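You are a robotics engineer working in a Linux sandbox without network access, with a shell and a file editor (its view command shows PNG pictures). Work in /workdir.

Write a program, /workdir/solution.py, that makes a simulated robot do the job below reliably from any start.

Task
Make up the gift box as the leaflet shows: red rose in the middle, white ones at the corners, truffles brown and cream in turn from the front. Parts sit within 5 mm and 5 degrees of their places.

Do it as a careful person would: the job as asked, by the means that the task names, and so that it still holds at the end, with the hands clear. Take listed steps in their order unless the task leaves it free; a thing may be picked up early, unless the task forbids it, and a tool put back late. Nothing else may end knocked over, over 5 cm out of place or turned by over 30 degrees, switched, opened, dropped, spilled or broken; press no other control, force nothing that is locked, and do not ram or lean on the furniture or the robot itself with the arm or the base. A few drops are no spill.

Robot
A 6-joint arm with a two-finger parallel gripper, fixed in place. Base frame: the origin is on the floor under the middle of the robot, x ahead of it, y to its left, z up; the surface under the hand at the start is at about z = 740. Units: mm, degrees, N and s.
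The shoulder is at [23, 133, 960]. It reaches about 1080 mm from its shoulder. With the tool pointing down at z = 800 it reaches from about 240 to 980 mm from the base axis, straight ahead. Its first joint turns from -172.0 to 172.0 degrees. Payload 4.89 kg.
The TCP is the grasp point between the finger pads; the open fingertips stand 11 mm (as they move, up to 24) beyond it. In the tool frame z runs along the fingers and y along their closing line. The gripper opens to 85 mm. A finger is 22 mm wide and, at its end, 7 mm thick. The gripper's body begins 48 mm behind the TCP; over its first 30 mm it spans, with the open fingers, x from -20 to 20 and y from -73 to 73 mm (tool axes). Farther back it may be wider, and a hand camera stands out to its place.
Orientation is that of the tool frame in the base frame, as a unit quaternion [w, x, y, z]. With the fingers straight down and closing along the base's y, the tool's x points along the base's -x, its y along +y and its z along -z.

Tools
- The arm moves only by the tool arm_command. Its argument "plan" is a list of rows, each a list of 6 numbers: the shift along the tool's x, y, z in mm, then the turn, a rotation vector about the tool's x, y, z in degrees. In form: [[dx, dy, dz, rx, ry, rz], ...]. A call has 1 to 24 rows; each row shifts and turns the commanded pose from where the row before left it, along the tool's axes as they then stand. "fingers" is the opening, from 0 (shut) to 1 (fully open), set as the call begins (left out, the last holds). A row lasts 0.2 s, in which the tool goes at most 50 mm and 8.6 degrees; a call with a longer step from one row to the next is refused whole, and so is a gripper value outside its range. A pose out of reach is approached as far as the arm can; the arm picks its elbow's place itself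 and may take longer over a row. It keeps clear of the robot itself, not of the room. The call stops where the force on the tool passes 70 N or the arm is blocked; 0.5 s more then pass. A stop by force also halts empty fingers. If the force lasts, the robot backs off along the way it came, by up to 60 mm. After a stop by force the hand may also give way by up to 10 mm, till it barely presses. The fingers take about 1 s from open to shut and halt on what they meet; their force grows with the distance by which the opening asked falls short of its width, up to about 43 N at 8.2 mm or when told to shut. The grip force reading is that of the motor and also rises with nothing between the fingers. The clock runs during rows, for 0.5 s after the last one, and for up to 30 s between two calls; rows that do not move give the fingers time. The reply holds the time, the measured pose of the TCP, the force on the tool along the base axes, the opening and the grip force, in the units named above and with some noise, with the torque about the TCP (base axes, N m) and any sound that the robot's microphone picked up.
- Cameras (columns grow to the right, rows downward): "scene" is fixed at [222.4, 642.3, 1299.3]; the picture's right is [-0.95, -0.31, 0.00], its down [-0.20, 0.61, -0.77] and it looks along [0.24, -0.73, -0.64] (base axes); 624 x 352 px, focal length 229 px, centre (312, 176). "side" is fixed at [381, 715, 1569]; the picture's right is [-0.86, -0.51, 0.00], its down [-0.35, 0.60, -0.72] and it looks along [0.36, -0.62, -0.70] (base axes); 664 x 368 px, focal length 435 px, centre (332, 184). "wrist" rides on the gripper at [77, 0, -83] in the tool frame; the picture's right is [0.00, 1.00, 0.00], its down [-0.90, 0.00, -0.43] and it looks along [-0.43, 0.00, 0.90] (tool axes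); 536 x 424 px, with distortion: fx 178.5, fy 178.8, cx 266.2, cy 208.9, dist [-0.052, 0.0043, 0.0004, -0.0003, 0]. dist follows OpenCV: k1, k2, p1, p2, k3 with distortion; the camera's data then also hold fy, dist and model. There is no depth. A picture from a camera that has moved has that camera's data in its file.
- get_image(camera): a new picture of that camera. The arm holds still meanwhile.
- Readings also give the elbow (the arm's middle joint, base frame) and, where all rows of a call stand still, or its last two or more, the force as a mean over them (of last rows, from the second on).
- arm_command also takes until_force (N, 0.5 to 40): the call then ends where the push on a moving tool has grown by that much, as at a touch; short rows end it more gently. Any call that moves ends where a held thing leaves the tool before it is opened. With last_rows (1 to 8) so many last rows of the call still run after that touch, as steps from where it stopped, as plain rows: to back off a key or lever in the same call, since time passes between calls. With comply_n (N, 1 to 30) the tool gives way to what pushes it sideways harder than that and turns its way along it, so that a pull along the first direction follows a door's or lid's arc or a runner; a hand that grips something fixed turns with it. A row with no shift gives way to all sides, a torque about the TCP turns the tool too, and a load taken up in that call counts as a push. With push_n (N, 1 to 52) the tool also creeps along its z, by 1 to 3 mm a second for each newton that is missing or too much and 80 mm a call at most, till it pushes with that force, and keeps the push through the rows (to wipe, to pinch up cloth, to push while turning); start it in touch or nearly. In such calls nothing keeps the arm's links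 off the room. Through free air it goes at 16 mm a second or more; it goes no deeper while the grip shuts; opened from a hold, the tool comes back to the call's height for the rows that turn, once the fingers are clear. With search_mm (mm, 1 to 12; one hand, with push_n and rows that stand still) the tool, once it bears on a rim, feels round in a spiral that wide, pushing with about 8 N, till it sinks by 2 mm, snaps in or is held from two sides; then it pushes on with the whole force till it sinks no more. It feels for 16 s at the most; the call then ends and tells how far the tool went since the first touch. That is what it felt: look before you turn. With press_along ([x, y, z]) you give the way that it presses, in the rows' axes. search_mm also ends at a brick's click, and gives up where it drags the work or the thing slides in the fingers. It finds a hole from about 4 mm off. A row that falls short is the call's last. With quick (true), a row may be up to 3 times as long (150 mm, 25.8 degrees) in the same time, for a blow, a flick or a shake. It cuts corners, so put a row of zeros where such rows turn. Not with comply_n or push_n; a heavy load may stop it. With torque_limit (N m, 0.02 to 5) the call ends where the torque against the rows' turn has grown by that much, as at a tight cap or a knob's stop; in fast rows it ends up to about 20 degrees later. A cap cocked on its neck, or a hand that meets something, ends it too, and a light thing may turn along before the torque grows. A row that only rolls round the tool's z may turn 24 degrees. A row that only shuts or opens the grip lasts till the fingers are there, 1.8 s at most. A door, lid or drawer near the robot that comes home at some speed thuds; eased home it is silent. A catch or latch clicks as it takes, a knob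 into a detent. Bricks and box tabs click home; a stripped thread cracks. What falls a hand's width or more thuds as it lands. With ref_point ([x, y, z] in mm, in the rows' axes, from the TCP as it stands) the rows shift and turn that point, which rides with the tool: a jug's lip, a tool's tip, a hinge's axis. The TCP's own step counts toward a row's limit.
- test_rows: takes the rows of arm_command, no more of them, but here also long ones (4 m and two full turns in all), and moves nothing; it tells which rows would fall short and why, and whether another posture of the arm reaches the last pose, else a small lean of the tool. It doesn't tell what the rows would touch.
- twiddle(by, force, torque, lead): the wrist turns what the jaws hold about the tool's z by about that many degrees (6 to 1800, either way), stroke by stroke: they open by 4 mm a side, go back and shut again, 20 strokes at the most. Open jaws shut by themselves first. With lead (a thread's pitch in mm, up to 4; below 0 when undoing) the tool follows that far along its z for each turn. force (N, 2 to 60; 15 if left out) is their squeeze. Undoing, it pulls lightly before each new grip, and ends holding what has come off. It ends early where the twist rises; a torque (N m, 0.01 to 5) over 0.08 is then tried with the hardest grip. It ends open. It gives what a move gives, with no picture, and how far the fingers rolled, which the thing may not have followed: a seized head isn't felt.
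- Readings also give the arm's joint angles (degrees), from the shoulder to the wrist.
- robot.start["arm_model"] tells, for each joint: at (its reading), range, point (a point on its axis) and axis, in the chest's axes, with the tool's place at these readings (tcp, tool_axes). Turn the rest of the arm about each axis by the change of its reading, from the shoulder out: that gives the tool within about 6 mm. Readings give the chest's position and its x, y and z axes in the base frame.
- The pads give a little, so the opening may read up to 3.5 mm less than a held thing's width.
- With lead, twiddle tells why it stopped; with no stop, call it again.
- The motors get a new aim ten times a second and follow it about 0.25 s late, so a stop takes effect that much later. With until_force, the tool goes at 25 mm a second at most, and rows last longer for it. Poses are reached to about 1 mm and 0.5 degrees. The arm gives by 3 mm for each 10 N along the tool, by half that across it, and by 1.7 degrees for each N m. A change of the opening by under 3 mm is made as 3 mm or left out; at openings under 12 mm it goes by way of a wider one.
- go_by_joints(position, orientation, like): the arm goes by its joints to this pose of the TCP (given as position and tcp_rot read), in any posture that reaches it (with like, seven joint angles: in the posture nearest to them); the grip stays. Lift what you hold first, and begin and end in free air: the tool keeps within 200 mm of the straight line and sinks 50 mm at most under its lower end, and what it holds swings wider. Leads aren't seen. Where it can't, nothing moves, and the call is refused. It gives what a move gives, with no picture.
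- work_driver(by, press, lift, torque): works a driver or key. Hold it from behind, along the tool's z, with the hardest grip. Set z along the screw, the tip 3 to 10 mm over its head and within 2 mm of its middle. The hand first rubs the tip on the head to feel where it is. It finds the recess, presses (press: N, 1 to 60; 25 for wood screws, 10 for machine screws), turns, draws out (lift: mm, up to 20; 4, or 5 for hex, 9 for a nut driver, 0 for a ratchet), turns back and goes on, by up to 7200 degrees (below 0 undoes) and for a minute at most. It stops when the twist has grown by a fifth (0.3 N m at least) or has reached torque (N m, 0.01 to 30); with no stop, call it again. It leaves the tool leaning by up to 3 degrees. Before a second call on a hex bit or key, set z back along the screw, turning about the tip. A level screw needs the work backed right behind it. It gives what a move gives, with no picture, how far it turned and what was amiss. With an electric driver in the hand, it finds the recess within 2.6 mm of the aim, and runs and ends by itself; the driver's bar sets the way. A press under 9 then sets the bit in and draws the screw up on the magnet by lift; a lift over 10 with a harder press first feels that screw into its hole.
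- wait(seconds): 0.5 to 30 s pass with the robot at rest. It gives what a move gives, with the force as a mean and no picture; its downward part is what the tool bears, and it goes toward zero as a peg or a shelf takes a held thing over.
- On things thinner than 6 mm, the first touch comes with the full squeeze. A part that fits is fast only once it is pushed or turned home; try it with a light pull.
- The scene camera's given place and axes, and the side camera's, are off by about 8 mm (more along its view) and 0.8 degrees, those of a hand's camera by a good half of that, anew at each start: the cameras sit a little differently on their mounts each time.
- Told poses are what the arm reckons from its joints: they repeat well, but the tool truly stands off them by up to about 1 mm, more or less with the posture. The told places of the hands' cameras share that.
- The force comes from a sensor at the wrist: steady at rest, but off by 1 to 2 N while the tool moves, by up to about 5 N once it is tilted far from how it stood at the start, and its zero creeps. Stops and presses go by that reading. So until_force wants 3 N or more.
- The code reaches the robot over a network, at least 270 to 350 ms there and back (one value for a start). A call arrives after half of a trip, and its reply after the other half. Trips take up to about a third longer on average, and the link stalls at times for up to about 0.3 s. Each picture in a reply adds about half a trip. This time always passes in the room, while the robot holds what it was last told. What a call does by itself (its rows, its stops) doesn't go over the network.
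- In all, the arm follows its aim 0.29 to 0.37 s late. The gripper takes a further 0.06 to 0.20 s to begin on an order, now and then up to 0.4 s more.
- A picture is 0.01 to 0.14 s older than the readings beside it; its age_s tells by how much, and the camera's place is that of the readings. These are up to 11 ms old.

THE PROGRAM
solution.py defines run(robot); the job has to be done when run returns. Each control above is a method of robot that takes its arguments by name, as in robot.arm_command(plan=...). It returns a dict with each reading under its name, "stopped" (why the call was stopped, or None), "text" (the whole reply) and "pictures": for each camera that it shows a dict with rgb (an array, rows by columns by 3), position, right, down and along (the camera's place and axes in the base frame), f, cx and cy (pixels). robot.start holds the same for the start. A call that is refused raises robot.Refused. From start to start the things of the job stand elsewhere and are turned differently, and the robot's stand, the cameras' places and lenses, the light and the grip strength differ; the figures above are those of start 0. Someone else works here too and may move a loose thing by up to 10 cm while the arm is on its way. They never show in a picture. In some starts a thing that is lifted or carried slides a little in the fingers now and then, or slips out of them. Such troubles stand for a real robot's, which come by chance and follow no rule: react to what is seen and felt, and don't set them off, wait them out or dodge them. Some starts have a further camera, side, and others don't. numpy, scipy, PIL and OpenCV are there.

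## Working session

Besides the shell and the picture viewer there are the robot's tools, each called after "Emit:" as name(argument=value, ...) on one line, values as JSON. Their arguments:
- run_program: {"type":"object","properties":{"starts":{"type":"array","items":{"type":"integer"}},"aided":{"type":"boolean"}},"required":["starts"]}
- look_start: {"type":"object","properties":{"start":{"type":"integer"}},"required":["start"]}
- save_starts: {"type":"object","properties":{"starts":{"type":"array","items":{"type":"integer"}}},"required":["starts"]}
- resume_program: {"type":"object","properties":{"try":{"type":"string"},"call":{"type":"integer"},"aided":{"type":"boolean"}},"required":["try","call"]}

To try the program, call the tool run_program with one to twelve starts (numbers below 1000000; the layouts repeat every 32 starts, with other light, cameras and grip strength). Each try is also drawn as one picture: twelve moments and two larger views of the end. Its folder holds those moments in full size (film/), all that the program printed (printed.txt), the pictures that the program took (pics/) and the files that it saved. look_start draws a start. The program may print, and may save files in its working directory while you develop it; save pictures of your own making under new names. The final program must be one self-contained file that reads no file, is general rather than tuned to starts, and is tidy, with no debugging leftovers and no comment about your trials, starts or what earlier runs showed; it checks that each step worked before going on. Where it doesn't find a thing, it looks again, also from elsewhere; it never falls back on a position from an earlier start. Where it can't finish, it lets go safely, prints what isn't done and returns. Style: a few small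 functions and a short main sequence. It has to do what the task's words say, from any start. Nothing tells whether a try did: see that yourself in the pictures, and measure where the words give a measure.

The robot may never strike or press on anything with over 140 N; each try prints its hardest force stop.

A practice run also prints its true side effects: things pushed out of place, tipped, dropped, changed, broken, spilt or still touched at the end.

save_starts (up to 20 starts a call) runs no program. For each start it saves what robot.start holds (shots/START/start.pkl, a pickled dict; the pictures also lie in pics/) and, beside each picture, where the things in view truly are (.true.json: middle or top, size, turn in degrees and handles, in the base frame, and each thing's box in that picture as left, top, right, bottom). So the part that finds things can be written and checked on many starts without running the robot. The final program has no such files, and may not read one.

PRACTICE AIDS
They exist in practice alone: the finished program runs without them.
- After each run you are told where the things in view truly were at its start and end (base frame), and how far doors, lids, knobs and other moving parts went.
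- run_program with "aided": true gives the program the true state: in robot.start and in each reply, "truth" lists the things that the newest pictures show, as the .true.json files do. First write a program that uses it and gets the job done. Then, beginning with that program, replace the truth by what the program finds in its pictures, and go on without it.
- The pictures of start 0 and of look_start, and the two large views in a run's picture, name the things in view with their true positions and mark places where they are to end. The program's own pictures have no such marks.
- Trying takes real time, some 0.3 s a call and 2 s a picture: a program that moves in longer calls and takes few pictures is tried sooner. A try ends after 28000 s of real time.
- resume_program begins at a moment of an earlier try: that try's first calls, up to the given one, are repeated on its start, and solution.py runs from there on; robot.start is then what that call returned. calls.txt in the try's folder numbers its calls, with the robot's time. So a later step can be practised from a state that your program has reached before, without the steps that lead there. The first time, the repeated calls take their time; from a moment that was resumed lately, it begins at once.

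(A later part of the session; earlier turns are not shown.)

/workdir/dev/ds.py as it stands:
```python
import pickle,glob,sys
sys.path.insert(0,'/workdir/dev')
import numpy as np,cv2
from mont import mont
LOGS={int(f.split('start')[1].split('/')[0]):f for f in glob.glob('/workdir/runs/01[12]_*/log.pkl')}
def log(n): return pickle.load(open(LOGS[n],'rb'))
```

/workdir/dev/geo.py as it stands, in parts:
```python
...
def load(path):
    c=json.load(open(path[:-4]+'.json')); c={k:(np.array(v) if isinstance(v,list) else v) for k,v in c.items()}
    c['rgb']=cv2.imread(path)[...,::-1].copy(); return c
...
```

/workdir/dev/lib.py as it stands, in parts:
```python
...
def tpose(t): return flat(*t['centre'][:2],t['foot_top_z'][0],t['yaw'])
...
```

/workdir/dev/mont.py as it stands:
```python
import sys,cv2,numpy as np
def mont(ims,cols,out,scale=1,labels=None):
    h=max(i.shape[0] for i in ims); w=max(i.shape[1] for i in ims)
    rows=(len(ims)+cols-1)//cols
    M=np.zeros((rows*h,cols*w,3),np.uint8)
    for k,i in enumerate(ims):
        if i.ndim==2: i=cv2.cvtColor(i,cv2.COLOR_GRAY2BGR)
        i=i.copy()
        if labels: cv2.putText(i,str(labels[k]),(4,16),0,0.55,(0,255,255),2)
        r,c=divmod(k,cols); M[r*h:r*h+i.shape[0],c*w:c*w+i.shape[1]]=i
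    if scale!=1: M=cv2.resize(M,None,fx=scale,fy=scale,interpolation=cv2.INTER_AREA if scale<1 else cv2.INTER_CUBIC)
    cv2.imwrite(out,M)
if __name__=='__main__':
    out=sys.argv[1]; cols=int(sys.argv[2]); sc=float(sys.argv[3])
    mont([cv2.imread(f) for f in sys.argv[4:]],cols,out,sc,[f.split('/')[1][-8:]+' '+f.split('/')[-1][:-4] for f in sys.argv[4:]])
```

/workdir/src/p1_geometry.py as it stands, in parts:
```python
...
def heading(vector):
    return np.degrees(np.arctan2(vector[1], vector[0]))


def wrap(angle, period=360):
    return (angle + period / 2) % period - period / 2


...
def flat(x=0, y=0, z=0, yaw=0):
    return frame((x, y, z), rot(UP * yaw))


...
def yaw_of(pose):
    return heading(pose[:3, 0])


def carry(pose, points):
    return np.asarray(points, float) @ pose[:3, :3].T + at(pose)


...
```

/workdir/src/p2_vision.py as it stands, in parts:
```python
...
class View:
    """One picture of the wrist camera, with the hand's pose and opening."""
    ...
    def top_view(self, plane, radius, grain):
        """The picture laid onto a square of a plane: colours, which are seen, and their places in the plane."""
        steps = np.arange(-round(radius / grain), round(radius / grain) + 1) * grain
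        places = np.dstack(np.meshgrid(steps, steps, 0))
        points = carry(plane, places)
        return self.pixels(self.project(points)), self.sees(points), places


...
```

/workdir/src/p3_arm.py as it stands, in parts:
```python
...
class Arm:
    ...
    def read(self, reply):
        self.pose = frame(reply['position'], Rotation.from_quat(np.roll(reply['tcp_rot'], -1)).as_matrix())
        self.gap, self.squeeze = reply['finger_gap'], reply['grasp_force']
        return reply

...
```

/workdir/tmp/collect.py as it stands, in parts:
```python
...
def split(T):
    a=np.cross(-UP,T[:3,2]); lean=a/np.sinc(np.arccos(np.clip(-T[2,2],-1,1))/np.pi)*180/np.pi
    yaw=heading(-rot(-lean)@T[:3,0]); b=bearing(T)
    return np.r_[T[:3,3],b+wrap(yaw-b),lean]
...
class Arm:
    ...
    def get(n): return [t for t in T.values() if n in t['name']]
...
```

View /workdir/tmp/a.png

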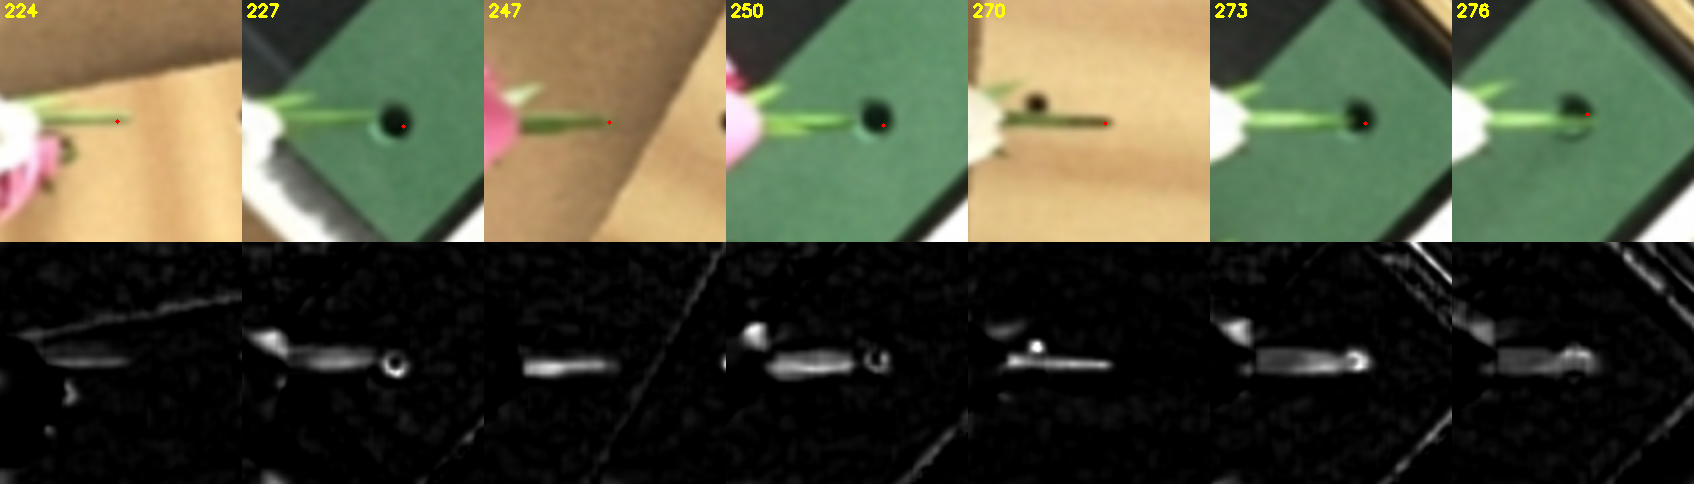

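```bash
cd /workdir; cat > tmp/t16.py <<'E'
exec(open('dev/lib.py').read())
M=pickle.load(open('tmp/mounts.pkl','rb')); print(type(M), list(M)[:3])
ims=[];lab=[]
for n in sorted(LOGS):
    for tag,T,g,pic,tr in log(n):
        if tag=='divider':
            m=M[n]; m=m[0] if isinstance(m,tuple) else m
            v=View(pic,T,g,m); t=[t for t in tr if 'divider' in t['name']][0]
            rgb,_,_=v.top_view(tpose(t)@flat(z=14),110,.6); ims.append(rgb[::-1,:,::-1].clip(0,255).astype(np.uint8)); lab.append(n)
            print(n,t)
            break
mont(ims,4,'tmp/a.png',1,lab)
E
python3 tmp/t16.py
```

```text
<class 'dict'> [34, 40, 41]
34 {'name': 'plywood divider', 'centre': [614.0, 51.0, 771.0], 'size': [6.0, 175.0, 50.0], 'yaw': 9.0, 'tilt': 0, 'foot_top_z': [746.0, 796.0]}
40 {'name': 'plywood divider', 'centre': [496.0, -396.0, 771.0], 'size': [6.0, 175.0, 50.0], 'yaw': -69.0, 'tilt': 0, 'foot_top_z': [746.0, 796.0]}
41 {'name': 'plywood divider', 'centre': [604.0, -75.0, 771.0], 'size': [6.0, 175.0, 50.0], 'yaw': 14.0, 'tilt': 0, 'foot_top_z': [746.0, 796.0]}
47 {'name': 'plywood divider', 'centre': [677.0, 13.0, 771.0], 'size': [6.0, 175.0, 50.0], 'yaw': 13.0, 'tilt': 0, 'foot_top_z': [746.0, 796.0]}
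53 {'name': 'plywood divider', 'centre': [523.0, -212.0, 771.0], 'size': [6.0, 175.0, 50.0], 'yaw': -48.0, 'tilt': 0, 'foot_top_z': [746.0, 796.0]}
56 {'name': 'plywood divider', 'centre': [285.0, -401.0, 771.0], 'size': [6.0, 175.0, 50.0], 'yaw': -71.0, 'tilt': 0, 'foot_top_z': [746.0, 796.0]}
60 {'name': 'plywood divider', 'centre': [658.0, -47.0, 771.0], 'size': [6.0, 175.0, 50.0], 'yaw': -12.0, 'tilt': 0, 'foot_top_z': [746.0, 796.0]}
61 {'name': 'plywood divider', 'centre': [651.0, -28.0, 771.0], 'size': [6.0, 175.0, 50.0], 'yaw': -9.0, 'tilt': 0, 'foot_top_z': [746.0, 796.0]}
```

View /workdir/tmp/a.png

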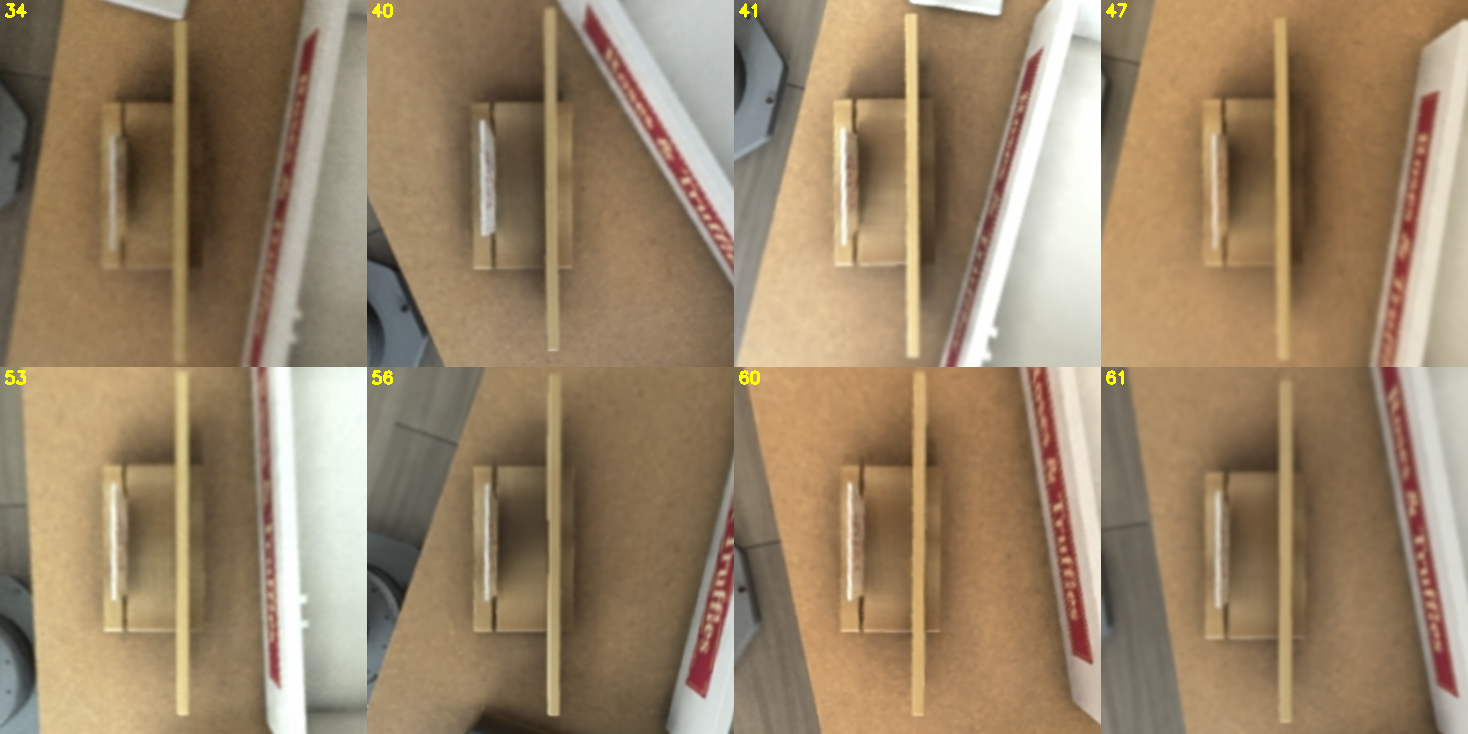

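```bash
cd /workdir; ls shots/0 shots/0/pics; cat > tmp/t17.py <<'E'
exec(open('dev/lib.py').read())
for n in range(32):
    T={}
    for f in glob.glob(f'shots/{n}/pics/*.true.json'):
        d=json.load(open(f)); d=d if isinstance(d,list) else d.get('things',d)
        for t in d: T[(t['name'],tuple(t['centre']))]=t
    b=[t for t in T.values() if 'box' in t['name']][0]; B=tpose(b)
    az=heading(at(B)); B=flat(*at(B),az-90+wrap(b['yaw']-az+90,180))
    s=''
    for t in T.values():
        p=carry(inv(B),t['centre'])
        if p[1]>110: s+=' %s(%d,%d)'%(t['name'].split()[-1][:3],p[0],p[1])
    print(n,'r %d az %d dy %d'%(norm(at(B)[:2]),az,yaw_of(B)-az+90),s)
E
python3 tmp/t17.py
```

```text
shots/0:
pics
start.pkl

shots/0/pics:
000_scene.json
000_scene.png
000_scene.true.json
000_side.json
000_side.png
000_side.true.json
000_wrist.json
000_wrist.png
000_wrist.true.json
0 r 758 az 2 dy -2  bar(313,148) bar(477,123) ros(-285,127)
1 r 734 az -4 dy 8  ros(-420,116) ros(-267,134) ros(-343,123)
2 r 771 az 3 dy -4  bar(419,253)
3 r 694 az -1 dy 0  bar(325,156) bar(516,165)
4 r 832 az 2 dy -6  bar(376,169)
5 r 781 az -5 dy -2  bar(205,119) bar(327,142)
6 r 709 az -4 dy 6 
7 r 776 az 4 dy -16  bar(204,162) bar(345,247) bar(455,151)
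8 r 800 az -40 dy 2  ros(-344,110)
9 r 754 az -6 dy 5  bar(199,110) bar(331,216) bar(495,128) ros(-240,119)
10 r 792 az 3 dy -1  bar(189,133) bar(467,139)
11 r 763 az -4 dy 4  bar(451,133)
12 r 720 az 0 dy -2 
13 r 738 az -4 dy 7  bar(462,138)
14 r 786 az -4 dy -1  bar(440,157)
15 r 851 az 0 dy 3 
16 r 708 az -3 dy 1  bar(320,239) bar(503,156) ros(-249,129) ros(-325,112)
17 r 748 az 4 dy -2  bar(385,140)
18 r 706 az -4 dy 11  bar(469,127) ros(-369,114) ros(-215,129) ros(-292,118)
19 r 754 az 2 dy -7  bar(231,140) bar(341,147)
20 r 819 az 0 dy 1  ros(-358,117) ros(-204,117) ros(-281,113)
21 r 707 az -25 dy -19  bar(373,227) ros(-359,118)
22 r 798 az 4 dy -5  bar(453,154)
23 r 799 az 4 dy 0 
24 r 683 az -59 dy -25  bar(290,227)
25 r 818 az 0 dy -9  bar(259,123) bar(379,171)
26 r 803 az -6 dy -6  bar(255,211) bar(426,184)
27 r 716 az -32 dy -13  bar(318,173) bar(465,120)
28 r 838 az -2 dy 0  bar(383,147)
29 r 826 az -1 dy 2  bar(418,182) bar(218,175)
30 r 745 az -23 dy -21  bar(329,165) bar(478,195)
31 r 763 az 8 dy -5  bar(222,112) bar(309,141) ros(-346,130) ros(-193,112) ros(-270,118)
```

```bash
cd /workdir; python3 - <<'E'
import sys; sys.path.insert(0,'dev')
from mont import mont
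import cv2
ims=[cv2.imread(f'shots/{n}/pics/000_scene.png')[20:300,60:520] for n in (7,29,26,10,31,20)]
mont([cv2.resize(i,None,fx=1.3,fy=1.3) for i in ims],3,'tmp/a.png',1,[7,29,26,10,31,20])
E
```

```text
(no output)
```

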